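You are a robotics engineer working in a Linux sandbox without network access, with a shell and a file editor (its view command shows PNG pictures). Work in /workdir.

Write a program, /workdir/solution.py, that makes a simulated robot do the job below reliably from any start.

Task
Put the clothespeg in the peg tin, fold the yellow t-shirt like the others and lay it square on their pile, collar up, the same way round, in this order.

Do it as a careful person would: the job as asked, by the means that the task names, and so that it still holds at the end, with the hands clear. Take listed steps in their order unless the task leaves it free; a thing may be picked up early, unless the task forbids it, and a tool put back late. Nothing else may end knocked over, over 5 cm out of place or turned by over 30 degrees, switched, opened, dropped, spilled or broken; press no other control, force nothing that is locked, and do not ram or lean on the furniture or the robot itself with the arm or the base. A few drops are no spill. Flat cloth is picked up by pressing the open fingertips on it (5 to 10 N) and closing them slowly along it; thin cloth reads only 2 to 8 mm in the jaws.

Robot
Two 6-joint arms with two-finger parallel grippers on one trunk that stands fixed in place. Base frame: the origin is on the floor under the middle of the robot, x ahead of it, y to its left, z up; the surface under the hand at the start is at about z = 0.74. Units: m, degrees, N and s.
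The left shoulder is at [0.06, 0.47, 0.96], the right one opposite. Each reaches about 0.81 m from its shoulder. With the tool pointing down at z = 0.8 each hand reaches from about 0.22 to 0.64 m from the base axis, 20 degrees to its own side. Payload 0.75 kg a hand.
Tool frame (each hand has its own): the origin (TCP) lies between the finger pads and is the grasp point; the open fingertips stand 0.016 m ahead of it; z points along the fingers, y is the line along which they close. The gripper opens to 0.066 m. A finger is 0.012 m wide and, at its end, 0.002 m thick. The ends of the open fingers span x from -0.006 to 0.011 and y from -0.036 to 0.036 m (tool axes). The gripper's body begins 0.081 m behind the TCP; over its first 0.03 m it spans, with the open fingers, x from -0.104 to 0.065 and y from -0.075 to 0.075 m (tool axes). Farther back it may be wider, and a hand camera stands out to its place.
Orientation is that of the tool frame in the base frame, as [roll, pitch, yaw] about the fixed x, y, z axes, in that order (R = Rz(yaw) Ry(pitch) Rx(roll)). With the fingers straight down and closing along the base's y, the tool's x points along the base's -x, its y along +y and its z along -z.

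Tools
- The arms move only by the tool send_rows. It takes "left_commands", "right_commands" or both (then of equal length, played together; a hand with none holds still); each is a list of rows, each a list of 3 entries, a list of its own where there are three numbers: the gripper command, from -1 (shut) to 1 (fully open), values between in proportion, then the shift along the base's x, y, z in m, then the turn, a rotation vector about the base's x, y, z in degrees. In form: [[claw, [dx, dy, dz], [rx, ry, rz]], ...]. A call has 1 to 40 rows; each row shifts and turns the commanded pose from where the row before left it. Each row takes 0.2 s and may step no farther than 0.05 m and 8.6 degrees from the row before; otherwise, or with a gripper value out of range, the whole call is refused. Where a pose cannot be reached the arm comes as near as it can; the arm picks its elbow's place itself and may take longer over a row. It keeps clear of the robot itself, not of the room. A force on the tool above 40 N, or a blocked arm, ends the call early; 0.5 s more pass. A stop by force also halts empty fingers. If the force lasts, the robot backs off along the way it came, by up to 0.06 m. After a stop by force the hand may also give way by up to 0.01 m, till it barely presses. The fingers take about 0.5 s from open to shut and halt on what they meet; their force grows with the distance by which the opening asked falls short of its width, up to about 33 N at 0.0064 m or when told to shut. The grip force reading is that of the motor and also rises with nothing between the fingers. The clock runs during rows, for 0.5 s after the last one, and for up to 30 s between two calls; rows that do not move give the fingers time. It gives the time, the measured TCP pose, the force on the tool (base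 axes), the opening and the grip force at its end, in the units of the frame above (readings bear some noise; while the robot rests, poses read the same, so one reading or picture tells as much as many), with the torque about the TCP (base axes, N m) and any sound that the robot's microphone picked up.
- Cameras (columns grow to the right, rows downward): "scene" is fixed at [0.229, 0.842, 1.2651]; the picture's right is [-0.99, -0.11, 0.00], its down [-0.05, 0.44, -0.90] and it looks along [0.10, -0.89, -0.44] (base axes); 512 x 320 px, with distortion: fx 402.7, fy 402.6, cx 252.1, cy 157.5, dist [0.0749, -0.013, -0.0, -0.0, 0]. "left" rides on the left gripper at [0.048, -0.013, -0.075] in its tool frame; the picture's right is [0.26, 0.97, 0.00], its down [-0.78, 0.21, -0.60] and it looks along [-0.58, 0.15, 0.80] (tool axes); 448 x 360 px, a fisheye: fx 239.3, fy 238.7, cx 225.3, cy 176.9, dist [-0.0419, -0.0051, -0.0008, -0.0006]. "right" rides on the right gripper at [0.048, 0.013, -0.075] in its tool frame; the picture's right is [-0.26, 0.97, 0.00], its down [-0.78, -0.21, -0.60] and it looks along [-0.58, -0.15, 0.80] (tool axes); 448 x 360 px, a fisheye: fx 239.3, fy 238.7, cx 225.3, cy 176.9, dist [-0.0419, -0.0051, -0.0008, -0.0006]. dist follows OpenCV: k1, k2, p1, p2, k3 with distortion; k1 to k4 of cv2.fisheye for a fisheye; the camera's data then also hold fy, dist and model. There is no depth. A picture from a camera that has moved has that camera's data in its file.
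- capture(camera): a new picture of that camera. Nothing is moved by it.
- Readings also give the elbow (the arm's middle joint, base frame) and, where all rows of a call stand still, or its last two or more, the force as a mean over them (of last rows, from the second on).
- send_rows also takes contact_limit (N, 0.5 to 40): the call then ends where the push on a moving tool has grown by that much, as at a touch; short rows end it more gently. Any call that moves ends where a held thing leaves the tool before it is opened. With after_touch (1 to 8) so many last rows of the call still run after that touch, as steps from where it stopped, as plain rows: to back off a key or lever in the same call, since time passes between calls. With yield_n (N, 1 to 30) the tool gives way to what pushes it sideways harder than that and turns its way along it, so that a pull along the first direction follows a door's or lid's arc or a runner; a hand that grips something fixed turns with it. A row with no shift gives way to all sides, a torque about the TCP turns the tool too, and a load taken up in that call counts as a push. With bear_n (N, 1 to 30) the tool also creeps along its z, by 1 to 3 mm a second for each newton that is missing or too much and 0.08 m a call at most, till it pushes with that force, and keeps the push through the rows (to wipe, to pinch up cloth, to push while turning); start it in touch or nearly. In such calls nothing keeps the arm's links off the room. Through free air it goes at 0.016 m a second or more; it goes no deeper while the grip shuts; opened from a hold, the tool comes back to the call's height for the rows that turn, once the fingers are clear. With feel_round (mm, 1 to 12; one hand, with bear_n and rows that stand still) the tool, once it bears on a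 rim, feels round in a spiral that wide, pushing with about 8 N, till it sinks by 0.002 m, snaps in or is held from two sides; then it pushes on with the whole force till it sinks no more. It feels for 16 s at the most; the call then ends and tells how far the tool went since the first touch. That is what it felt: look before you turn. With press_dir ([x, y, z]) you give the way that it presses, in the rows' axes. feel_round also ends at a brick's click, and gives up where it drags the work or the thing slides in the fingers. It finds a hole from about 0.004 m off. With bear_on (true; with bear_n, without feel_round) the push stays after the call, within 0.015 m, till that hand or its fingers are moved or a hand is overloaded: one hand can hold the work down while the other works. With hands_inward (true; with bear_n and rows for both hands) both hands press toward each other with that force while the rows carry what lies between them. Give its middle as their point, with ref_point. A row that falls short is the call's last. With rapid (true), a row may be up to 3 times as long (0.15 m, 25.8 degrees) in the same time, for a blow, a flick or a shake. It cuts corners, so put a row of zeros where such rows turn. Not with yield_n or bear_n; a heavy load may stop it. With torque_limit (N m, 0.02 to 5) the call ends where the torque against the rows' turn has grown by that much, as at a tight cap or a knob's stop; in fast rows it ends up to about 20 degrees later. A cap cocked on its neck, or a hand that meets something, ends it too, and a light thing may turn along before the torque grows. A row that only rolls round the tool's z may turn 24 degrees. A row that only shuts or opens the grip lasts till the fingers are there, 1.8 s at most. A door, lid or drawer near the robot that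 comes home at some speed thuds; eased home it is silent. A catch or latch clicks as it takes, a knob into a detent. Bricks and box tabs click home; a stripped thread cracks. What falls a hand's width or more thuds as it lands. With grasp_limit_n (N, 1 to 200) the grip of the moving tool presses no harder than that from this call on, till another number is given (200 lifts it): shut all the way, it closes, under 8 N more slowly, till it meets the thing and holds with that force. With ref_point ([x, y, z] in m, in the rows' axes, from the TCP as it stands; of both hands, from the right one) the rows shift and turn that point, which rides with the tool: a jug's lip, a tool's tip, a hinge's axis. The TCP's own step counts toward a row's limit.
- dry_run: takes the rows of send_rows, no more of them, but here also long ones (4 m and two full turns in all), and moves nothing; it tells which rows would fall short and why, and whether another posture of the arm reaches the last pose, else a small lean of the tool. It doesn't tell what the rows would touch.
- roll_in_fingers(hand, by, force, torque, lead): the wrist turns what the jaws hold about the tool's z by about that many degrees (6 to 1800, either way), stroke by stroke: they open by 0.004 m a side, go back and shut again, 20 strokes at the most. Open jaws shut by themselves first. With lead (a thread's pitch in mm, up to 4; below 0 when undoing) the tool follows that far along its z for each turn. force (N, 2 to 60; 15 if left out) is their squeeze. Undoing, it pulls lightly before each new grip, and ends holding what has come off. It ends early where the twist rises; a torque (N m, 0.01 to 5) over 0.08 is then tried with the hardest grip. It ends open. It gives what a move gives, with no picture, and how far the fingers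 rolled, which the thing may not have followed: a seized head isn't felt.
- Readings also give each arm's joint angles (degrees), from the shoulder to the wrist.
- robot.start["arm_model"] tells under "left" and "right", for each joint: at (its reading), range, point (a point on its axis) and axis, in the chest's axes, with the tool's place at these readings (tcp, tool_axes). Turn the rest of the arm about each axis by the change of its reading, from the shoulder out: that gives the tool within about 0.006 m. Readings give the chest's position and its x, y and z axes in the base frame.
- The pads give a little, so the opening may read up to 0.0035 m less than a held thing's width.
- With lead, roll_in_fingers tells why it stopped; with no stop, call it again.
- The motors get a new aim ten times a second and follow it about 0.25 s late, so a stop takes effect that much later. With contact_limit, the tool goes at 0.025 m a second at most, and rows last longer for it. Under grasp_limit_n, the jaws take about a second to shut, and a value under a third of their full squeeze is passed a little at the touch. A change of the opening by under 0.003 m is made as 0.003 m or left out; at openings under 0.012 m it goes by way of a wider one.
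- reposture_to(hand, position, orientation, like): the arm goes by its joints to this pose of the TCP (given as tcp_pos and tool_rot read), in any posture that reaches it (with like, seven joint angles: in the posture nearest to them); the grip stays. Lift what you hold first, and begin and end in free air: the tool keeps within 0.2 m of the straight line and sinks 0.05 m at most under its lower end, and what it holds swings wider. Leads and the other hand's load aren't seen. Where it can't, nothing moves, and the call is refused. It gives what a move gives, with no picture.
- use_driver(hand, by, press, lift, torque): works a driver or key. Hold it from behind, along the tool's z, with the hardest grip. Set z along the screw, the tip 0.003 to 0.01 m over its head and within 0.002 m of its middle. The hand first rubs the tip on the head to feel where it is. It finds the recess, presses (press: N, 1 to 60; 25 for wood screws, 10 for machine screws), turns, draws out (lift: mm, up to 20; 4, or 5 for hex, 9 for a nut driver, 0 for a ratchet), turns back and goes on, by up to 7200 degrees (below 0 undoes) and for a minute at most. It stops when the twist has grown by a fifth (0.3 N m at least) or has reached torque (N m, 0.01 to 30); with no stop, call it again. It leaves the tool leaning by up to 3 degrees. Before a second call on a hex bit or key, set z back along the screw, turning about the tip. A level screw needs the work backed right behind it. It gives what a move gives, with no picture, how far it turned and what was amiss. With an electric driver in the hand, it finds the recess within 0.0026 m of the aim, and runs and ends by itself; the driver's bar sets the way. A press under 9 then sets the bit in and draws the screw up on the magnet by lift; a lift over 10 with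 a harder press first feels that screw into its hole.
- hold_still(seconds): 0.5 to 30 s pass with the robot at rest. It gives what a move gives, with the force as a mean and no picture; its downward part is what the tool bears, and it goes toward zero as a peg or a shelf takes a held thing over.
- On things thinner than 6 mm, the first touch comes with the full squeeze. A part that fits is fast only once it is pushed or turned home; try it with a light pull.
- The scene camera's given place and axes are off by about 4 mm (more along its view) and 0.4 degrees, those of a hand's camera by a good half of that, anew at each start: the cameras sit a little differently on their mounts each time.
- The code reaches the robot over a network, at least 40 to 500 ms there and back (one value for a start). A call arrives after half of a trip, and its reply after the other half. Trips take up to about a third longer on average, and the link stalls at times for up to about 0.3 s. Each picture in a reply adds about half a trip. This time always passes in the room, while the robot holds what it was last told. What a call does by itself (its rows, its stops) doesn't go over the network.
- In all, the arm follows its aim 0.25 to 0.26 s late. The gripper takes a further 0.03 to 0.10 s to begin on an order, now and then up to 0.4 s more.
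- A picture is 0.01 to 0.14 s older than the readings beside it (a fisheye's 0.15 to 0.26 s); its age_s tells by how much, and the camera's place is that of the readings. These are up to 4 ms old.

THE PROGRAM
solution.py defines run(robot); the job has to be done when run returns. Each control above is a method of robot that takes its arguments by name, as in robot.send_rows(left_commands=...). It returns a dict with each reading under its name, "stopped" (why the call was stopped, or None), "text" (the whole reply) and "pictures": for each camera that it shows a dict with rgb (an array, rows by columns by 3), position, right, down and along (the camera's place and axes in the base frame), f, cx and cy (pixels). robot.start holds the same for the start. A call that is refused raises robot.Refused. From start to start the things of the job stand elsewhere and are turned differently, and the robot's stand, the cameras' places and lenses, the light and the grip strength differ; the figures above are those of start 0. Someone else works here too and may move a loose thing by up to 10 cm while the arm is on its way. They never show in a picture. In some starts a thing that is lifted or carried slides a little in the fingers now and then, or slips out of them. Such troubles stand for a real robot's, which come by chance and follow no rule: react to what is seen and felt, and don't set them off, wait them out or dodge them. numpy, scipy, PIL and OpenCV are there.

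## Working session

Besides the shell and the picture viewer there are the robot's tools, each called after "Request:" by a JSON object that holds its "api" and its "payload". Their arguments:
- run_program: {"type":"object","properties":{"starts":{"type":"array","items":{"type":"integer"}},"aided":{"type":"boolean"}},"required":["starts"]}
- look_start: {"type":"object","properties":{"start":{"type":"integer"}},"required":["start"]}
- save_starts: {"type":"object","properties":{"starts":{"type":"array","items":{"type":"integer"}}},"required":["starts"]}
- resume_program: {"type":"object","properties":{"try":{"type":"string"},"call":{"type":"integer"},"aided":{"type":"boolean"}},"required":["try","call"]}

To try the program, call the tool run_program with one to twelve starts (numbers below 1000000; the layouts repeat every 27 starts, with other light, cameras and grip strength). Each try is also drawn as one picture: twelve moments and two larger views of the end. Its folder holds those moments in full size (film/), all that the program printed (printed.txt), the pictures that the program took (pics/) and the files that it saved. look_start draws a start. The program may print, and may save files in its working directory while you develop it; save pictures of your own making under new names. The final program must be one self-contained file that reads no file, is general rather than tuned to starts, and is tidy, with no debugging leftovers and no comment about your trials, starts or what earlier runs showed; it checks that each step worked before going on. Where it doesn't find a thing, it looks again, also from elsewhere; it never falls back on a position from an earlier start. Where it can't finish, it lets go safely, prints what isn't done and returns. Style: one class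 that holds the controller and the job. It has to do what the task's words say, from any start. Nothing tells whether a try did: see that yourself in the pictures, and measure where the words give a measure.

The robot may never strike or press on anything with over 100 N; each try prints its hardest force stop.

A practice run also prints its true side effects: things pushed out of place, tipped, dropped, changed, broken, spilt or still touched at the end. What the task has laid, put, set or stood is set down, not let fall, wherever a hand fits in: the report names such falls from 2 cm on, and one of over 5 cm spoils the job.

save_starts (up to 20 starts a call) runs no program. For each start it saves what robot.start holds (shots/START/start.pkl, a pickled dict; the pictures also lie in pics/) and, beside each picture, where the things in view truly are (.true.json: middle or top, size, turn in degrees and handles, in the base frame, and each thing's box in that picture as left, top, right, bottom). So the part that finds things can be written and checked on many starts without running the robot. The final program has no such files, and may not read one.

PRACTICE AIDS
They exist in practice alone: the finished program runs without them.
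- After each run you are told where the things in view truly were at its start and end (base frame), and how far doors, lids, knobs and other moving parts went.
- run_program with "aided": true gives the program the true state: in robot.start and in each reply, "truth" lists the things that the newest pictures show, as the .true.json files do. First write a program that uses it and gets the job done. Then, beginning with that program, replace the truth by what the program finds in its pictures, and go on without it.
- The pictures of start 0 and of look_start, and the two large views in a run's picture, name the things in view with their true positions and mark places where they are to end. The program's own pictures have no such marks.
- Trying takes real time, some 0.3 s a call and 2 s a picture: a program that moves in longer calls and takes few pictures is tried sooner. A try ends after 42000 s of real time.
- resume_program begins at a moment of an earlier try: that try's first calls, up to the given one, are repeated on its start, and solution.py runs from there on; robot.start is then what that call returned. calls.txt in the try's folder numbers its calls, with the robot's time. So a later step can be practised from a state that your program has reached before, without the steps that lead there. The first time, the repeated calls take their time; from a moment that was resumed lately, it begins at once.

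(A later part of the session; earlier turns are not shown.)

```bash
cd /workdir; cat dev/see.py; cat dev/devjob.py
```

```text
from core import *

HALF_SHIRT = np.array([[0.407, 0], [0.42, 0.06], [0.379, 0.14], [0.305, 0.25], [0.225, 0.2], [0.24, 0.153], [0, 0.146]])
SHIRT = np.concatenate([HALF_SHIRT, HALF_SHIRT[:0:-1] * [1, -1]])


def colours(pic):
    """Sort a picture's pixels by their tint against the table's."""
    rgb = cv2.GaussianBlur(pic.rgb.astype(np.float32), (0, 0), 0.7) + 3
    warm, green = np.log(rgb[..., 0] / rgb[..., 2]), np.log(rgb[..., 1] / np.sqrt(rgb[..., 0] * rgb[..., 2]))
    table = table_pixels(pic)
    table = table if table.sum() > 500 else np.ones_like(table)
    warm, green = warm - min(np.median(warm[table]), -0.2), green - np.clip(np.median(green[table]), -0.03, 0.05)
    light = rgb.max(2) / np.median(rgb.max(2)[table])
    red = (warm > 0.6) & (green < -0.22)
    core = (warm > 0.78) & (green > np.maximum(0.125, 0.11 * warm)) & (light > 0.3)
    yellow = ndimage.binary_dilation(core, iterations=3) & (warm > 0.66) & (green > 0.07)
    dark = (light < 0.62) & (abs(warm - 0.35) < 0.25) & (abs(green) < 0.1) | (light < 0.2)
    dark = ndimage.binary_dilation(ndimage.binary_opening(dark, iterations=2), iterations=3)
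    return {"yellow": yellow, "red": red, "green": (green > 0.13) & (abs(warm - 0.35) < 0.25) & (light > 0.4),
            "table": (warm < 0.17) & (abs(green) < 0.08) & (light > 0.3),
            "pale": (warm > 0.28) & (warm < 1.2) & (abs(green - 0.04) < 0.11) & (light > 0.6) & ~yellow, "clear": ~dark}


def survey(pics, colour, z):
    """The share of the views that see this colour at each place of the map, and the views' weight there."""
    votes, weights = 0, 1e-9
    for pic in pics:
        if not hasattr(pic, "colours"):
            pic.colours = colours(pic)
        sight = at(MAP, z) - pic.position
        distance = np.linalg.norm(sight, axis=-1)
        weight = (rectify(pic, pic.colours["clear"], z) > 0.99) * (sight @ pic.R[:, 2] > 0.3 * distance)
        weight = weight * (sight[..., 2] / distance)**6 * (0.4 / distance)**2
        votes, weights = votes + weight * rectify(pic, pic.colours[colour], z), weights + weight
    return votes / weights, weights


def largest(mask):
    labels, count = ndimage.label(mask)
    return labels == 1 + np.argmax(np.bincount(labels.ravel(), minlength=2)[1:])


def placed(points, origin, angle):
    return np.asarray(points) @ about(2, np.radians(angle))[:2, :2].T + origin


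def painted(polygon):
    image = np.zeros(MAP_X.shape, np.uint8)
    cv2.fillPoly(image, [np.round((polygon - MAP[0, 0])[:, ::-1] / CELL * 16).astype(np.int32)], 1, shift=4)
    return image > 0


def shirt_mask(pics, z=TABLE + 0.006):
    share, _ = survey(pics, "yellow", z)
    return ndimage.binary_fill_holes(largest(ndimage.binary_opening((share > 0.5) & (MAP_X > 0.19) & (MAP_X < 0.85))))


def rim(mask):
    contour = max(cv2.findContours(mask.astype(np.uint8), cv2.RETR_EXTERNAL, cv2.CHAIN_APPROX_NONE)[0], key=len)[:, 0]
    return MAP[contour[:, 1], contour[:, 0]]


def dense(polygon, step=0.006):
    return np.concatenate([np.linspace(a, b, max(1, int(np.linalg.norm(b - a) / step)), endpoint=False)
                           for a, b in zip(polygon, np.roll(polygon, -1, 0))])


def lookup(field, points):
    return ndimage.map_coordinates(field, np.moveaxis((points - MAP[0, 0]) / CELL, -1, 0), order=1, mode="nearest")


def depth_in(mask):
    return (ndimage.distance_transform_edt(mask) - ndimage.distance_transform_edt(~mask) - mask + 0.5) * CELL


def fit_shirt(mask):
    """Lay the flat shirt's outline on a silhouette; give its origin, angle and overlap."""
    depth, outline, middle, best = depth_in(mask), dense(SHIRT), MAP[mask].mean(0), None
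    for angle in range(0, 360, 20):
        x = np.r_[middle - toward(angle) * 0.22, angle]
        for scale in (0.02, 0.005):
            x = least_squares(lambda x: lookup(depth, placed(outline, x[:2], x[2])), x, loss="cauchy", f_scale=scale,
                              x_scale=[0.01, 0.01, 3], diff_step=1e-3, max_nfev=15).x
        shape = painted(placed(SHIRT, x[:2], x[2]))
        score = (shape & mask).sum() / (shape | mask).sum() + np.mean(abs(lookup(depth, placed(outline, x[:2], x[2]))) < 0.008)
        if best is None or score > best[0]:
            best = (score, x[:2], wrap(x[2]), (shape & mask).sum() / (shape | mask).sum())
    return best[1:]
import time, pickle, os
from core import *
class Link:
    """Logs every call."""
    def __init__(s,robot):
        s.r=robot; s.start=robot.start; s.Refused=robot.Refused; s.n=0; s.truth={}; s.f=open('log.txt','w'); s.note(robot.start); s.tag=''; s.job=None; s.last=robot.start
    def note(s,r):
        for t in r.get('truth',[]) or []: s.truth[t['name']]=t
    def say(s,*a): print(*a,file=s.f,flush=True)
    def send_rows(s,**kw):
        t=time.time(); L=s.last=s.r.send_rows(**kw); s.n+=1; s.note(L); hands=[h for h in SIDE if h+'_commands' in kw]
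        line='#%d %s [%.1f s, %d rows, real %.0f] %s'%(s.n,s.tag,L['clock'],len(kw[hands[0]+'_commands']),time.time()-t,L['stopped'] or '')
        for h in hands:
            J=s.job; p,R=forward(h,np.radians(np.delete(L[h+'_joint angles'],2))+J.error[h][:6])
            line+=' | %s %s e%s lean %.0f F%s w%.1f'%(h[0],J.aim[h].p.round(3).tolist(),((p-J.aim[h].p)*1000).round().astype(int).tolist(),np.degrees(np.arccos(-R[2,2])),np.round(L[h+'_contact_force']).astype(int).tolist(),L[h+'_gripper_width']*1000)
        extra=[l for l in L['text'].split('\n') if not l.startswith(('clock','left_','right_','chest','left joints','right joints'))]
        s.say(line.replace(', ',','),*extra); return L
    def capture(s,camera):
        r=s.r.capture(camera=camera); s.n+=1; s.note(r)
        pickle.dump(dict(cam=camera,tag=s.tag,pic=r['pictures'][camera],error=s.job.error if s.job else None,mount=s.job.mount if s.job else None,state={k:v for k,v in s.last.items() if k not in('pictures','text','arm_model')},truth=dict(s.truth)),open('cap%03d_%s_%s.pkl'%(s.n,camera,s.tag),'wb'))
        return r
    def __getattr__(s,k): return getattr(s.r,k)
def pinch_tool(hand,xy,closing,slack=40,z=TABLE):
    best=None; az=heading(hand,xy)
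    for dev in np.arange(-slack,slack+1,10):
        yaw=az+wrap(closing+dev-90-az,180)
        for lean in range(0,46,3):
            R=tool(yaw,lean)
            if strain(hand,at(xy,z)-R[:,2]*FINGERTIP,R)<-0.003:
                if best is None or abs(dev)+0.7*lean<best[0]: best=(abs(dev)+0.7*lean,R)
                break
    if best is None: return within_reach(hand,at(xy,z+0.012),tool(az))[1]
    return best[1]
def grip_for(w): return w/0.033-1
class Dev(Base):
    def __init__(s,robot,saved=None):
        s.L=Link(robot); Base.__init__(s,s.L); s.L.job=s; s.T=s.L.truth; s.say=s.L.say
        if saved:
            S=pickle.load(open(saved,'rb')); s.__dict__.update(S['job']); s.T.update(S['truth']); s.L.n=S['n']
    def save(s,name): pickle.dump(dict(job={k:v for k,v in s.__dict__.items() if k not in('L','robot','state','T','say')},truth=dict(s.T),n=s.L.n),open(name+'.sav','wb')); s.say('saved',name,'at call',s.L.n)
    def tag(s,t): s.L.tag=t
    def K(s):
        y=s.T['yellow t-shirt']; return np.array(y['own_corners']+[y['neck'],y['centre']])
    def report(s):
        y=s.T['yellow t-shirt']; s.say('   shirt',*[y[k] for k in('own_corners','neck','top_z','lies_open')])
    def calib(s):
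        s.tag('cal'); pics=[s.adopt(n,d) for n,d in s.robot.start['pictures'].items()]
        for p,yaw,lean,az in (([0.36,0.2,1.08],-20,-15,-20),([0.46,0.3,1.02],-110,15,-50),([0.5,0.36,1.1],10,10,10),([0.42,0.18,1.0],50,-20,50),([0.33,0.25,1.12],-45,10,-45)):
            s.move({h:dict(p=np.array(p)*[1,k,1],R=tool(yaw*k,lean,az*k)) for h,k in SIDE.items()})
            pics+=[s.shoot(h) for h in SIDE]
        pics.append(s.shoot('scene'))
        s.say('calibrated',s.calibrate(pics),*[np.degrees(s.error[h][:6]).round(1) for h in SIDE])
        for h in SIDE: s.aim[h].p,s.aim[h].R=forward(h,inverse(h,*s.command[h])+s.error[h][:6])
    def park(s,h): return {h:dict(p=[0.33,0.33*SIDE[h],1.02],R=tool(-20*SIDE[h]))}
    def stow_peg(s):
        s.tag('peg')
        for k in range(6):
            peg=s.T['clothespeg']; p=np.array(peg['centre'])
            h='right' if strain('right',at(p,0.76),tool(heading('right',p),10))<0 else 'left'; az=heading(h,p)
            R=tool(az+wrap(peg['yaw']-az,180))
            s.move({h:dict(p=at(p,0.87),R=R,grip=1),**s.park(OTHER[h])}); s.shoot(h)
            if np.linalg.norm(np.array(s.T['clothespeg']['centre'])-p)>0.005: continue
            s.move({h:dict(p=at(p,0.757))},{h:dict(grip=-1)})
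            if h=='left':
                s.move({h:dict(p=at(p,0.84))},{h:dict(p=[0.35,-0.02,0.84],R=tool(0))},{h:dict(p=[0.35,-0.02,0.759])},{h:dict(grip=1)},{h:dict(p=[0.35,-0.02,0.87])}); s.shoot(h); continue
            t=s.T['wash tin']; c=np.array(t['top']); R2=within_reach(h,at(c,0.77),tool(wrap(t['yaw']-20,180)+20))[1]
            s.move({h:dict(p=at(p,0.88))},{h:dict(p=at(c,0.88),R=R2)}); s.shoot(h)
            s.move({h:dict(p=at(c,0.77))},{h:dict(grip=-0.2)},{h:dict(p=at(c,0.9))}); s.shoot(h)
            if np.linalg.norm(np.array(s.T['clothespeg']['centre'])-c)<0.06: break
    def slide_tray(s,dy):
        s.tag('tray'); tr=s.T['washing tray']; a=wrap(tr['yaw']+90,180); g=np.array(tr['centre'][:2])-toward(a)*0.133; h='left'
        s.move({h:dict(p=at(g,0.88),R=tool(a-90),grip=0.2),**s.park('right')})
        s.move({h:dict(p=at(g,0.774))},{h:dict(grip=-1)},{h:dict(p=at(g+[0,dy],0.778))},{h:dict(grip=0.2)},{h:dict(p=at(g+[0,dy],0.94))}); s.shoot(h)
    def look(s,tag,mid,hands=tuple(SIDE),far=True):
        s.tag(tag)
        for p,yaw,lean in (([0.37,0.17,1.12],-25,0),([0.5,0.19,1.08],-30,10))[:1+far]:
            s.move({h:dict(p=[p[0],mid+p[1]*SIDE[h],p[2]],R=tool(yaw*SIDE[h],lean),grip=1) for h in hands})
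            for h in hands: s.shoot(h)
        s.shoot('scene'); s.report()
    def pinch(s,goals,opening=0.06,press=0.007,z=TABLE,rows=3):
        tip=lambda h,d: at(goals[h][0],z+d)-goals[h][1][:,2]*FINGERTIP
        s.tag('hover'); s.move({h:dict(p=tip(h,0.11),R=goals[h][1],grip=grip_for(opening)) for h in goals},{h:dict(p=tip(h,0.045)) for h in goals})
        miss={h:np.clip(s.pose(h)[0]-tip(h,0.045),-0.015,0.015)*[1,1,0] for h in goals}
        s.tag('pinch'); s.move({h:dict(p=tip(h,0.002)-miss[h]) for h in goals},{h:dict(p=tip(h,0.002-press)-miss[h]) for h in goals},
              {**{h:dict(p=tip(h,-0.001-press)-miss[h],grip=-1) for h in goals},'rows':rows,'gently':True})
    def release(s,hands,up=0.1,away=None):
        s.move({h:dict(grip=0.5) for h in hands},{h:dict(p=s.aim[h].p+[0,0,up]+(away[h] if away else 0)) for h in hands})
    def stretch(s,width,most):
        s.tag('stretch')
        while True:
            a,b=s.aim['left'].p,s.aim['right'].p; u=unit(a-b); c=(a+b)/2
            s.move({h:dict(p=c+u*SIDE[h]*width/2) for h in SIDE})
            pull=(np.array(s.state['right_contact_force'])-s.state['left_contact_force'])@u; gap=(s.pose('left')[0]-s.pose('right')[0])@u
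            s.say('   gap %.3f of %.3f pull %.1f'%(gap,width,pull))
            if width-gap>0.016 or width>=most: return width
            width+=0.025
    def to_diag(s,mid):
        T=s.T; y=np.array(T['yellow t-shirt']['centre']); a=np.radians(T['washing tray']['yaw']+106); g=y+about(2,a)@[0.01,0.018,0]; h='left'
        s.tag('heap'); s.move({h:dict(p=at(g,0.95),R=tool(0),grip=1)})
        s.move({h:dict(p=at(g,0.83))},{h:dict(grip=-1)},{h:dict(p=at(g,1.2))},{h:dict(p=[0.42,mid-0.09,1.16],R=tool(-30))},{h:dict(p=[0.42,mid-0.08,1.10])},{h:dict(p=[0.50,mid+0.2,0.80])},{h:dict(grip=1)},{h:dict(p=[0.50,mid+0.2,0.92])})
        s.look('strip1',mid,far=False)
        K=s.K(); i=int(np.argmax(np.linalg.norm(K[:2,:2]-K[4,:2],axis=1))); d=unit(K[5,:2]-K[i,:2]); p=K[i,:2]+d*0.018; h='right'
        s.pinch({h:(p,pinch_tool(h,p,bearing(d)+90))})
        s.tag('hang'); s.move({h:dict(p=at(p,0.85))},{h:dict(p=[0.42,mid+0.03,1.30],R=tool(45)),'left':dict(p=[0.3,0.42,1.05],R=tool(-60,25))})
        s.shoot('left'); s.shoot('scene'); s.report(); K=s.K(); length=s.pose(h)[0][2]-K[:5,2].min()
        s.tag('lay'); s.move({h:dict(p=[0.42,mid+0.06,TABLE+length-0.02])},{h:dict(p=[0.47,mid-0.22,TABLE+length-0.28])})
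        s.look('strip2',mid,('left',),far=False)
        K=s.K(); j=int(np.argmax(K[:5,1])); d=unit(s.pose(h)[0][:2]-K[j,:2]); p=K[j,:2]+d*0.018; h='left'
        s.pinch({h:(p,pinch_tool(h,p,bearing(d)+90))})
        s.tag('spread'); s.move({h:dict(p=at(p,0.85))},{k:dict(p=[0.42,mid+0.2*SIDE[k],1.1],R=tool(-25*SIDE[k])) for k in SIDE})
        w=s.stretch(0.44,0.53)/2-0.01
        s.tag('lay'); s.move({k:dict(p=[0.33,mid+w*SIDE[k],1.04]) for k in SIDE},{k:dict(p=[0.62,mid+w*SIDE[k],0.795]) for k in SIDE}); s.release(SIDE)
        s.look('diag',mid); return i,j
```

```bash
cd /workdir; cat dev/exp.py; cat solution.py; cat dev/view.py dev/sheet.py
```

```text
from devjob import *
from see import *
class Exp(Dev):
    def look(s,tag,mid=None,hands=tuple(SIDE),far=True):
        s.tag(tag); pics=[]; mid=s.mid if mid is None else mid
        for p,yaw,lean in (([0.37,0.17,1.12],-25,0),([0.52,0.19,1.08],-30,12))[:1+far]:
            s.move({h:dict(p=[p[0],mid+p[1]*SIDE[h],p[2]],R=tool(yaw*SIDE[h],lean),grip=1) for h in hands})
            pics+=[s.shoot(h) for h in hands]
        pics.append(s.shoot('scene'))
        if 'yellow t-shirt' in s.T: s.report()
        s.pics=pics; s.mask=shirt_mask(pics); return s.mask
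    def fit(s):
        o,a,iou=fit_shirt(s.mask); red=(survey(s.pics,'red',0.745)[0]*s.mask>0.4).sum()
        s.say('   fit',o.round(3),round(a),'iou %.2f area %.3f red %d'%(iou,s.mask.sum()*CELL**2,red)); return o,a,iou,red>10
    def side_lay(s,S,H,cS,cH,way,hem_y,span=0.31):
        s.pinch({'left':(S,pinch_tool('left',S,cS,20)),'right':(H,pinch_tool('right',H,cH,20))},opening=0.045)
        x0=0.28 if way>0 else 0.70; y={'left':hem_y+span,'right':hem_y}; dz={'left':0,'right':-0.045}
        s.tag('lift'); s.move({h:dict(p=at(s.aim[h].p,0.85)) for h in SIDE},{h:dict(p=[0.45,y[h]-0.01*SIDE[h],1.24+dz[h]],R=tool(-70*SIDE[h])) for h in SIDE})
        w=s.stretch(span+0.01,span+0.03)-0.012; y['left']=hem_y+w; s.shoot('scene'); s.report()
        s.tag('lay'); x1=x0+way*0.43; s.move({h:dict(p=[x0+way*0,y[h],1.22+dz[h]]) for h in SIDE},
            {h:dict(p=[x0+way*0.3,y[h],0.93+dz[h]]) for h in SIDE},{h:dict(p=[x1+way*dz[h],y[h],0.768]) for h in SIDE})
        s.release(SIDE)
    def fold(s,src,dst,closing,opening=0.045,z=TABLE,zend=0.772):
        s.pinch({h:(src[h],pinch_tool(h,src[h],closing,10)) for h in src},opening=opening,z=z)
        s.tag('fold'); legs=[]
        for t in (50,90,130,180):
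            c,sn=np.cos(np.radians(t)),np.sin(np.radians(t))
            legs.append({h:dict(p=at(src[h]+(dst[h]-src[h])*(1-c)/2,zend+sn*(0.38*np.linalg.norm(dst[h]-src[h])+0.008))) for h in src})
        s.move(*legs); s.shoot('scene'); s.move({h:dict(grip=-0.2) for h in src},{h:dict(p=s.aim[h].p+[0,0,0.08]) for h in src})
    def side_folds(s,o,a,order=(-1,1),line=0.088):
        for k in order:
            P=np.array([[0.30,0.19*k],[0.02,0.135*k]]); Q=P*[1,-1]+[0,2*line*k]+np.array([[0,0.015*k],[0,0.012*k]])
            s.fold(dict(zip(SIDE,placed(P,o,a))),dict(zip(SIDE,placed(Q,o,a))),a+90); s.look('side'); s.save('side%d'%k)
    def hem_fold(s,a):
        P=MAP[s.mask]; u,v=toward(a),toward(a+90); lo,hi=np.percentile(P@u,[0.5,99.5]); c=np.mean(np.percentile(P@v,[5,95])); s.say('   strip',lo,hi,np.percentile(P@v,[1,5,95,99]))
        src={h:u*(lo+0.022)+v*(c+0.062*SIDE[h]) for h in SIDE}
        s.pinch({h:(src[h],pinch_tool_lean(h,src[h],a)) for h in SIDE},opening=0.05,z=TABLE+0.003)
        s.tag('hem'); s.move({h:dict(p=at(src[h]+u*0.02,0.82)) for h in SIDE},{h:dict(p=at(src[h]+u*0.03,0.945)) for h in SIDE},{h:dict(p=at(src[h]+u*0.12,0.89)) for h in SIDE},{h:dict(p=at(src[h]+u*0.2,0.79)) for h in SIDE})
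        s.shoot('scene'); s.move({h:dict(grip=-0.2) for h in src},{h:dict(p=s.aim[h].p+[0,0,0.08]) for h in src}); s.look('hem'); s.save('hem')
    def transfer(s,a):
        P=MAP[s.mask]; u,v=toward(a),toward(a+90); lo,hi=np.percentile(P@u,[0.5,99.5]); c=np.mean(np.percentile(P@v,[5,95])); s.say('   bundle',lo,hi,np.percentile(P@v,[1,5,95,99]))
        p=u*(lo+0.012)+v*c; h='right'; g=s.T['folded green t-shirt']; b=g['yaw']+90; C=np.array(g['centre'][:2]); L=hi-lo-0.015
        s.move(s.park('left')); s.pinch({h:(p,tool(a-90))},opening=0.06,z=TABLE+0.003)
        s.tag('carry'); s.move({h:dict(p=at(p+u*0.03,0.85))},{h:dict(p=at(p+u*0.1,1.06))}); s.shoot('scene')
        far=C+toward(b)*0.115; R=tool(b+90)
        s.move({h:dict(p=at(far,0.782+L+0.04),R=R)}); s.shoot('scene')
        s.move({h:dict(p=at(far,0.782+L))},{h:dict(p=at(far-toward(b)*L*0.6,0.782+L*0.55))},{h:dict(p=at(far-toward(b)*L,0.81))}); s.shoot('scene')
        s.move({h:dict(grip=0.3)},{h:dict(p=s.aim[h].p+[0,0,0.1])},{h:dict(p=at(C+[0,0.0],1.05),R=tool(0),grip=1)}); s.tag('end'); s.shoot(h); s.shoot('scene'); s.report()
def pinch_tool_lean(h,p,a):
    return pinch_tool(h,p,a+90,20) if h=='left' else tool(a,25)
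import sys; sys.path.insert(0,'/workdir/dev')
from exp import *
def run(robot):
    s=Exp(robot); T=s.T; s.mid=0.04; s.calib()
    def look():
        s.tag('pile'); g=T.get('folded green t-shirt',{'centre':[0.42,-0.3]})['centre']
        s.move({'right':dict(p=[0.38,g[1],1.08],R=tool(0),grip=1)}); s.shoot('right'); s.shoot('scene')
        s.say('   pile',*[(T[n]['centre'],T[n]['yaw']+90) for n in('folded green t-shirt','folded blue t-shirt')])
        g=T['folded green t-shirt']; return np.array(g['centre'][:2]),g['yaw']+90
    def push(C,b,C2,b2,k):
        h='right'; d=unit(C2-C); n=toward(b+90*k); off=np.clip(-0.095*(d@toward(b))/max(d@n,0.5),-0.05,0.05)
        def pose(t,back=0,z=0.764):
            c=C+(C2-C)*t; a=b+(b2-b)*t; return {h:dict(p=at(c-toward(a+90*k)*(0.103+back)+toward(a)*off,z),R=tool(a+90),grip=1)}
        s.tag('push'); s.move(pose(0,0.035,0.87),pose(0,0.035)); s.move(*[{**pose(t),'step':0.02} for t in np.linspace(0,0.5,3)]); s.shoot('scene')
        s.move(*[{**pose(t),'step':0.02} for t in (0.75,1)]); s.move(pose(1,0.03),pose(1,0.03,0.9))
    s.move(s.park('left')); C,b=look(); push(C,b,np.array([0.42,-0.13]),0,1); C2,b2=look(); push(C2,b2,C,b,-1); look()
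    def trial(name,L,R):
        rows={}
        for h,(p,Q) in (('left',L),('right',R)):
            p0,R0=s.command[h]; rows[h+'_commands']=[[-1,(np.array(p)-p0).tolist(),Rotation.from_matrix(Q@R0.T).as_rotvec(degrees=True).tolist()]]
        try: s.say(name,robot.dry_run(**rows)['text'].replace('\n',' ')[:330])
        except Exception as e: s.say(name,'EXC',e)
    s.move({'left':dict(p=[0.42,0.16,0.9],R=tool(-20,10)),'right':dict(p=[0.38,-0.16,0.9],R=tool(20,10))})
    z=0.86
    for d in (0.2,0.17,0.15,0.13,0.11,0.09):
        trial('side y closing y d%.2f'%d,([0.36,d/2,z],tool(0)),([0.36,-d/2,z],tool(0)))
        for lean in(0,15,30): trial('side y closing x lean %d d%.2f'%(lean,d),([0.36,d/2,z],tool(-90,lean)),([0.36,-d/2,z],tool(90,lean)))
        trial('far/near edge d%.2f'%d,([0.47,0,z],tool(0,15)),([0.47-d,0,z],tool(0,25)))
        trial('far/near edge leaned d%.2f'%d,([0.47,0,z],tool(0,40,-90)),([0.47-d,0,z],leaning(10,90)@tool(0,20)))
        trial('far/near corner d%.2f'%d,([0.47,0,z],tool(-45,20)),([0.47-d,0,z],tool(45,25)))
        trial('over pile d%.2f'%d,([0.42,-0.13+d/2,z],tool(90,35,-70)),([0.42,-0.13-d/2,z],tool(90,15)))
import sys,glob,pickle; sys.path.insert(0,'/workdir/dev')
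from core import *; from montage import montage
def load(f):
    d=pickle.load(open(f,'rb')); b=Base.__new__(Base); b.error=d['error']; b.mount=d['mount']
    p=b.adopt(d['cam'],d['pic']); p.truth=d['truth']; p.tag=d['tag']; p.n=int(f.split('cap')[-1][:3]); p.state=d['state']; return p
def groups(run,pat='*'):
    out=[]
    for f in sorted(glob.glob(f'/workdir/runs/{run}/cap*_{pat}.pkl')):
        p=load(f)
        if out and out[-1][-1].tag==p.tag and p.n-out[-1][-1].n<=2: out[-1].append(p)
        else: out.append([p])
    return out
def grid(x=(0.18,0.82),y=(-0.56,0.56),res=0.002):
    X,Y=np.meshgrid(np.arange(x[1],x[0],-res),np.arange(y[1],y[0],-res),indexing='ij'); return np.stack([X,Y],-1)
def mosaic(pics,G,z=0.745):
    num=0; den=1e-9
    for p in pics:
        rgb=p.rgb.astype(np.float32); ok=ndimage.binary_erosion(cv2.GaussianBlur(rgb,(0,0),1).max(2)>0.45*np.percentile(rgb.max(2),75),iterations=3)
        sat=(rgb.max(2)-rgb.min(2))/(rgb.max(2)+1); ok&=ndimage.binary_erosion((cv2.GaussianBlur(sat,(0,0),1)>0.15)|(rgb.max(2)>140),iterations=1)
        s=at(G,z)-p.position; r=np.linalg.norm(s,axis=-1)
        w=(rectify(p,ok,z,G)>0.99)*((s@p.R[:,2])/r>0.3)*(-s[...,2]/r)**10/r**4
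        num=num+rectify(p,rgb,z,G)*w[...,None]; den=den+w
    return (num/den[...,None]).astype(np.uint8)[...,::-1].copy()
def px(G,p): r=G[0,0,0]-G[1,0,0]; return (int(round((G[0,0,1]-p[1])/r)),int(round((G[0,0,0]-p[0])/r)))
def marks(im,G,T):
    for x in np.arange(0.2,0.9,0.1):
        for y in np.arange(-0.6,0.7,0.1): cv2.circle(im,px(G,(x,y)),2 if abs(y)<0.01 or abs(x-0.5)<0.01 else 1,(255,255,255),-1)
    if T and 'yellow t-shirt' in T and 'own_corners' in T['yellow t-shirt']:
        s=T['yellow t-shirt']
        for k,p in enumerate(s['own_corners']+[s['neck']]): cv2.circle(im,px(G,p),2,(255,0,255),-1); cv2.putText(im,str(k),px(G,p),0,0.45,(0,0,0),1)
    return im
if __name__=='__main__':
    cols=int(sys.argv[1]); ims=[]; lab=[]; G=grid(*eval(sys.argv[4])) if len(sys.argv)>4 else grid()
    for run in sys.argv[2].split(','):
        gs=sorted([g for pat in sys.argv[3].split(',') for g in groups(run,pat)],key=lambda g:g[0].n)
        for g in gs: ims.append(marks(mosaic(g,G),G,g[-1].truth)); lab.append(f"{run} {g[0].tag} {g[-1].n}")
    montage(ims,cols,'/workdir/dev/out/m.png',lab)
import sys,glob; sys.path.insert(0,'/workdir/dev')
from montage import *; from lib import *
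def caps(run,pat='*'): return [pickle.load(open(f,'rb')) for f in sorted(glob.glob(f'/workdir/runs/{run}/cap*_{pat}.pkl'))]
if __name__=='__main__':
    cols=int(sys.argv[1]); ims=[]; lab=[]
    for run in sys.argv[2].split(','):
        for pat in sys.argv[3].split(','):
            for d in caps(run,pat): ims.append(d['pic']['rgb'][...,::-1]); lab.append(f"{run} {d['cam']} {d['tag']}")
    montage(ims,cols,'/workdir/dev/out/m.png',lab)
```

View /workdir/start0/pics/000_scene.png

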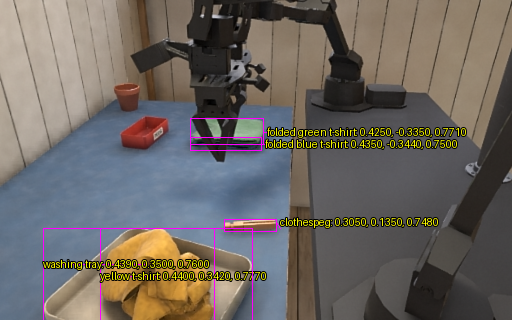

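```bash
cd /workdir; cat shots/21/pics/000_scene.true.json 2>/dev/null | head -120 || ls shots/21; ls shots/21 shots/21/pics; ls runs/010_start21 runs/008_start21; python3 dev/view.py 3 010_start21 '*' "(0.18,0.82),(-0.56,0.56),0.0022"
```

```text
{"time_s": 0.0, "things": [{"name": "clothespeg", "centre": [0.498, 0.077, 0.748], "size": [0.111, 0.016, 0.016], "yaw": 50.0, "tilt": 0, "foot_top_z": [0.74, 0.756], "box": [194, 195, 223, 227]}, {"name": "wash tin", "top": [0.675, -0.385, 0.744], "size": [0.154, 0.079], "yaw": -129.0}, {"name": "yellow t-shirt", "centre": [0.453, 0.358, 0.777], "corners": [[0.413, 0.462, 0.748], [0.346, 0.363, 0.746], [0.417, 0.268, 0.747], [0.555, 0.357, 0.784]], "top_z": 0.85, "own_corners": [[0.438, 0.338, 0.745], [0.445, 0.389, 0.746], [0.416, 0.441, 0.745], [0.505, 0.313, 0.745]], "lies_open": 0.18, "neck": [0.449, 0.384, 0.813], "box": [209, 231, 343, 322]}, {"name": "washing tray", "centre": [0.449, 0.366, 0.76], "size": [0.23, 0.27, 0.04], "yaw": -89.0, "tilt": 0, "foot_top_z": [0.74, 0.78], "box": [182, 229, 393, 323]}, {"name": "folded green t-shirt", "centre": [0.424, -0.405, 0.771], "size": [0.189, 0.229, 0.021], "yaw": -94.0, "tilt": 0, "foot_top_z": [0.761, 0.782], "box": [164, 113, 236, 139]}, {"name": "folded blue t-shirt", "centre": [0.434, -0.417, 0.75], "size": [0.189, 0.229, 0.021], "yaw": -96.0, "tilt": 0, "foot_top_z": [0.738, 0.762], "box": [164, 126, 233, 144]}]}shots/21:
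pics
start.pkl

shots/21/pics:
000_left.json
000_left.png
000_left.true.json
000_right.json
000_right.png
000_right.true.json
000_scene.json
000_scene.png
000_scene.true.json
runs/008_start21:
calls.txt
cap002_left_cal.pkl
cap003_right_cal.pkl
cap005_left_cal.pkl
cap006_right_cal.pkl
cap008_left_cal.pkl
cap009_right_cal.pkl
cap011_left_cal.pkl
cap012_right_cal.pkl
cap014_left_cal.pkl
cap015_right_cal.pkl
cap016_scene_cal.pkl
cap018_left_peg.pkl
cap021_left_peg.pkl
cap023_right_peg.pkl
cap026_right_peg.pkl
cap028_right_peg.pkl
cap031_left_tray.pkl
cap035_left_strip1.pkl
cap036_right_strip1.pkl
cap037_scene_strip1.pkl
cap041_left_hang.pkl
cap042_scene_hang.pkl
cap045_left_strip2.pkl
cap046_scene_strip2.pkl
cap054_left_diag.pkl
cap055_right_diag.pkl
cap057_left_diag.pkl
cap058_right_diag.pkl
cap059_scene_diag.pkl
diag.sav
film
film.png
log.txt
pics
printed.txt
solution.py

runs/010_start21:
calls.txt
cap001_left_.pkl
cap002_right_.pkl
cap065_scene_stretch.pkl
cap069_left_flat.pkl
cap070_right_flat.pkl
cap072_left_flat.pkl
cap073_right_flat.pkl
cap074_scene_flat.pkl
cap078_scene_fold.pkl
cap081_left_side.pkl
cap082_right_side.pkl
cap084_left_side.pkl
cap085_right_side.pkl
cap086_scene_side.pkl
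cap090_scene_fold.pkl
cap093_left_side.pkl
cap094_right_side.pkl
cap096_left_side.pkl
cap097_right_side.pkl
cap098_scene_side.pkl
cap102_scene_hem.pkl
cap105_left_hem.pkl
cap106_right_hem.pkl
cap108_left_hem.pkl
cap109_right_hem.pkl
cap110_scene_hem.pkl
cap115_scene_carry.pkl
cap117_scene_carry.pkl
cap119_scene_carry.pkl
cap121_right_end.pkl
cap122_scene_end.pkl
film
film.png
flat.sav
hem.sav
log.txt
pics
printed.txt
side-1.sav
side1.sav
solution.pyTraceback (most recent call last):
  File "/workdir/dev/view.py", line 35, in <module>
    gs=sorted([g for pat in sys.argv[3].split(',') for g in groups(run,pat)],key=lambda g:g[0].n)
                                                            ~~~~~~^^^^^^^^^
  File "/workdir/dev/view.py", line 9, in groups
    p=load(f)
  File "/workdir/dev/view.py", line 5, in load
    p=b.adopt(d['cam'],d['pic']); p.truth=d['truth']; p.tag=d['tag']; p.n=int(f.split('cap')[-1][:3]); p.state=d['state']; return p
  File "/workdir/dev/core.py", line 326, in adopt
    offset, axes = self.mount[name]
                   ~~~~~~~~~~^^^^^^
TypeError: 'NoneType' object is not subscriptable
```

```bash
cd /workdir; python3 dev/view.py 2 010_start21,008_start21 'diag,flat,side,hem' "(0.18,0.82),(-0.56,0.56),0.0017"; cat runs/010_start21/log.txt | cut -c1-260
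```

```text
1798502299.9374053 118.5
   fit [ 0.518 -0.125] 69 iou 0.71 area 0.102 red 0
#60 hover [123.9 s,13 rows,real 11]  | l [0.456,0.238,0.801] e[1,2,2] lean 2 F[1,0,1] w45.1 | r [0.4,-0.056,0.801] e[1,-2,3] lean 1 F[1,0,2] w44.8
#61 pinch [125.8 s,5 rows,real 25]  | l [0.455,0.237,0.748] e[5,0,10] lean 1 F[-2,2,12] w2.0 | r [0.399,-0.054,0.748] e[5,-1,11] lean 1 F[-1,-3,10] w5.6
#62 lift [129.5 s,13 rows,real 72]  | l [0.45,0.15,1.24] e[9,-4,-14] lean 32 F[5,-4,5] w1.7 | r [0.45,-0.14,1.195] e[5,7,-13] lean 23 F[3,3,0] w2.2
#63 stretch [130.8 s,1 rows,real 27]  | l [0.45,0.163,1.242] e[7,-6,-12] lean 31 F[-2,1,-4] w1.7 | r [0.45,-0.153,1.193] e[5,5,-8] lean 21 F[-4,-2,-4] w2.2
   gap 0.308 of 0.320 pull -3.3
#64 stretch [132.0 s,1 rows,real 20]  | l [0.45,0.175,1.244] e[8,-8,-14] lean 30 F[2,-3,1] w1.7 | r [0.45,-0.165,1.191] e[7,7,-8] lean 20 F[4,3,2] w2.2
   gap 0.329 of 0.345 pull 5.8
   shirt [[0.48, -0.179, 0.866], [0.457, -0.163, 1.17], [0.44, 0.153, 1.189], [0.493, 0.106, 0.791]] [0.473, 0.215, 1.024] 1.224 0.13
#66 lay [138.7 s,25 rows,real 113]  | l [0.27,0.183,0.768] e[3,1,5] lean 1 F[1,0,1] w1.7 | r [0.315,-0.15,0.768] e[2,0,5] lean 1 F[1,0,2] w2.2
#67 lay [140.7 s,4 rows,real 27]  | l [0.27,0.183,0.868] e[-2,6,-8] lean 2 F[0,0,-2] w49.6 | r [0.315,-0.15,0.868] e[-3,-5,-8] lean 2 F[-1,-1,-2] w50.1
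#68 flat [143.2 s,6 rows,real 7]  | l [0.37,0.21,1.12] e[-1,0,-3] lean 1 F[-4,3,-3] w66.1 | r [0.37,-0.13,1.12] e[1,3,1] lean 1 F[-5,-6,-5] w66.1
#71 flat [146.1 s,4 rows,real 5]  | l [0.52,0.23,1.08] e[-1,0,-5] lean 11 F[-6,3,-3] w66.1 | r [0.52,-0.15,1.08] e[1,1,-3] lean 15 F[-7,-3,-4] w66.1
   shirt [[0.608, -0.181, 0.751], [0.305, -0.158, 0.753], [0.291, 0.177, 0.742], [0.702, 0.123, 0.751]] [0.472, 0.245, 0.742] 0.768 0.93
saved flat at call 74
   fit [ 0.446 -0.165] 87 iou 0.93 area 0.139 red 0
#75 hover [151.0 s,9 rows,real 7]  | l [0.646,0.127,0.799] e[2,4,-3] lean 30 F[1,0,2] w45.1 | r [0.582,-0.156,0.801] e[-1,1,1] lean 12 F[1,2,3] w45.1
#76 pinch [153.5 s,5 rows,real 34]  | l [0.644,0.124,0.746] e[8,1,14] lean 33 F[0,2,10] w4.2 | r [0.583,-0.158,0.748] e[3,3,12] lean 13 F[3,2,11] w4.2
#77 fold [156.1 s,8 rows,real 52]  | l [0.465,0.134,0.772] e[1,1,1] lean 31 F[1,0,2] w3.9 | r [0.5,-0.148,0.772] e[1,-6,-7] lean 12 F[5,2,1] w3.9
#79 fold [158.7 s,3 rows,real 49]  | l [0.465,0.134,0.852] e[-4,7,-16] lean 29 F[0,1,-3] w25.8 | r [0.5,-0.148,0.852] e[-4,-6,-17] lean 12 F[1,-1,-3] w26.0
#80 side [161.2 s,8 rows,real 8]  | l [0.37,0.21,1.12] e[1,-2,-4] lean 0 F[-3,3,-2] w65.8 | r [0.37,-0.13,1.12] e[2,2,0] lean 1 F[-4,-6,-6] w66.1
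#83 side [164.4 s,4 rows,real 5]  | l [0.52,0.23,1.08] e[2,-1,-4] lean 11 F[-1,1,0] w65.8 | r [0.52,-0.15,1.08] e[1,0,-3] lean 15 F[-6,-4,-3] w66.1
   shirt [[0.519, -0.178, 0.756], [0.33, -0.17, 0.753], [0.289, 0.175, 0.744], [0.516, 0.14, 0.765]] [0.476, 0.249, 0.742] 0.773 0.65
saved side-1 at call 86
#87 hover [169.5 s,11 rows,real 8]  | l [0.274,0.145,0.801] e[1,1,4] lean 1 F[0,0,1] w44.8 | r [0.313,-0.137,0.801] e[3,-1,7] lean 1 F[1,1,2] w45.1
#88 pinch [171.5 s,5 rows,real 23]  | l [0.273,0.144,0.748] e[7,-1,12] lean 1 F[0,3,18] w7.6 | r [0.31,-0.136,0.748] e[4,0,11] lean 1 F[-1,-3,12] w2.8
#89 fold [174.1 s,8 rows,real 51]  | l [0.463,0.134,0.772] e[-5,1,-1] lean 2 F[-5,4,3] w3.6 | r [0.394,-0.142,0.772] e[-4,-3,2] lean 2 F[-3,-3,2] w2.5
#91 fold [176.7 s,3 rows,real 45]  | l [0.463,0.134,0.852] e[-6,4,-19] lean 3 F[0,0,-2] w26.6 | r [0.394,-0.142,0.852] e[-4,-3,-11] lean 3 F[0,0,-1] w26.6
#92 side [179.5 s,9 rows,real 11]  | l [0.37,0.21,1.12] e[4,-1,-13] lean 2 F[0,1,-3] w65.8 | r [0.37,-0.13,1.12] e[5,0,-1] lean 1 F[-5,-6,-4] w65.5
#95 side [182.4 s,4 rows,real 4]  | l [0.52,0.23,1.08] e[0,0,-5] lean 11 F[-7,3,-3] w65.8 | r [0.52,-0.15,1.08] e[3,1,-2] lean 15 F[2,1,2] w65.5
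   shirt [[0.501, -0.181, 0.757], [0.4, -0.165, 0.763], [0.449, 0.168, 0.778], [0.514, 0.14, 0.762]] [0.471, 0.245, 0.742] 0.786 0.46
saved side1 at call 98
   strip -0.14719244239614582 0.27352707351198774 [-0.52528476 -0.51624888 -0.37275482 -0.36595709]
#99 hover [187.8 s,12 rows,real 10]  | l [0.374,-0.138,0.801] e[-1,2,-4] lean 36 F[-1,0,2] w49.8 | r [0.498,-0.161,0.803] e[-1,1,5] lean 25 F[1,1,1] w49.6
#100 pinch [190.2 s,5 rows,real 35]  | l [0.374,-0.14,0.748] e[12,0,15] lean 38 F[-2,6,12] w5.6 | r [0.499,-0.162,0.75] e[-1,6,14] lean 26 F[-7,-3,14] w7.3
#101 hem [193.3 s,11 rows,real 58]  | l [0.386,0.053,0.79] e[5,2,3] lean 37 F[2,-1,2] w5.3 | r [0.51,0.045,0.79] e[-5,-2,-3] lean 31 F[-5,-4,3] w7.0
#103 hem [196.7 s,3 rows,real 73]  | l [0.386,0.053,0.87] e[-2,7,-16] lean 35 F[0,1,-2] w26.3 | r [0.51,0.045,0.87] e[-6,-1,-27] lean 31 F[2,2,-2] w26.9
#104 hem [199.6 s,9 rows,real 27]  | l [0.37,0.21,1.12] e[0,-2,-1] lean 1 F[-4,3,-3] w66.1 | r [0.37,-0.13,1.12] e[6,2,-10] lean 2 F[-2,-1,-3] w65.8
#107 hem [202.5 s,4 rows,real 5]  | l [0.52,0.23,1.08] e[0,-1,-4] lean 11 F[-6,3,-3] w66.1 | r [0.52,-0.15,1.08] e[2,1,-3] lean 15 F[-6,-4,-4] w65.8
   shirt [[0.514, 0.025, 0.802], [0.421, 0.025, 0.792], [0.44, 0.121, 0.779], [0.503, 0.102, 0.762]] [0.458, 0.201, 0.742] 0.802 0.25
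saved hem at call 110
   bundle 0.0020019515131677553 0.23217768899843683 [-0.51985909 -0.50754219 -0.36764336 -0.3606247 ]
#111 hem [206.4 s,5 rows,real 5]  | l [0.33,0.33,1.02] e[4,-3,0] lean 1 F[3,-2,1] w66.1
#112 hover [209.0 s,8 rows,real 7]  | r [0.438,-0.011,0.804] e[1,-3,-2] lean 0 F[-6,-6,1] w59.9
#113 pinch [211.0 s,5 rows,real 38]  | r [0.437,-0.008,0.751] e[3,4,12] lean 3 F[2,4,12] w5.6
#114 carry [213.5 s,8 rows,real 62]  | r [0.443,0.088,1.06] e[5,0,-30] lean 40 F[1,0,-3] w3.4
#116 carry [217.8 s,14 rows,real 67]  | r [0.539,-0.413,1.037] e[4,2,-8] lean 3 F[4,1,0] w3.4
#118 carry [220.9 s,8 rows,real 57]  | r [0.324,-0.398,0.81] e[2,-1,6] lean 2 F[2,0,0] w3.4
#120 carry [225.5 s,15 rows,real 47]  | r [0.424,-0.405,1.05] e[-1,3,1] lean 1 F[-4,0,-3] w66.1
   shirt [[0.47, -0.385, 0.783], [0.471, -0.509, 0.769], [0.562, -0.441, 0.802], [0.541, -0.295, 0.741]] [0.469, -0.419, 0.79] 0.834 0.29
1798503513.4063368
```

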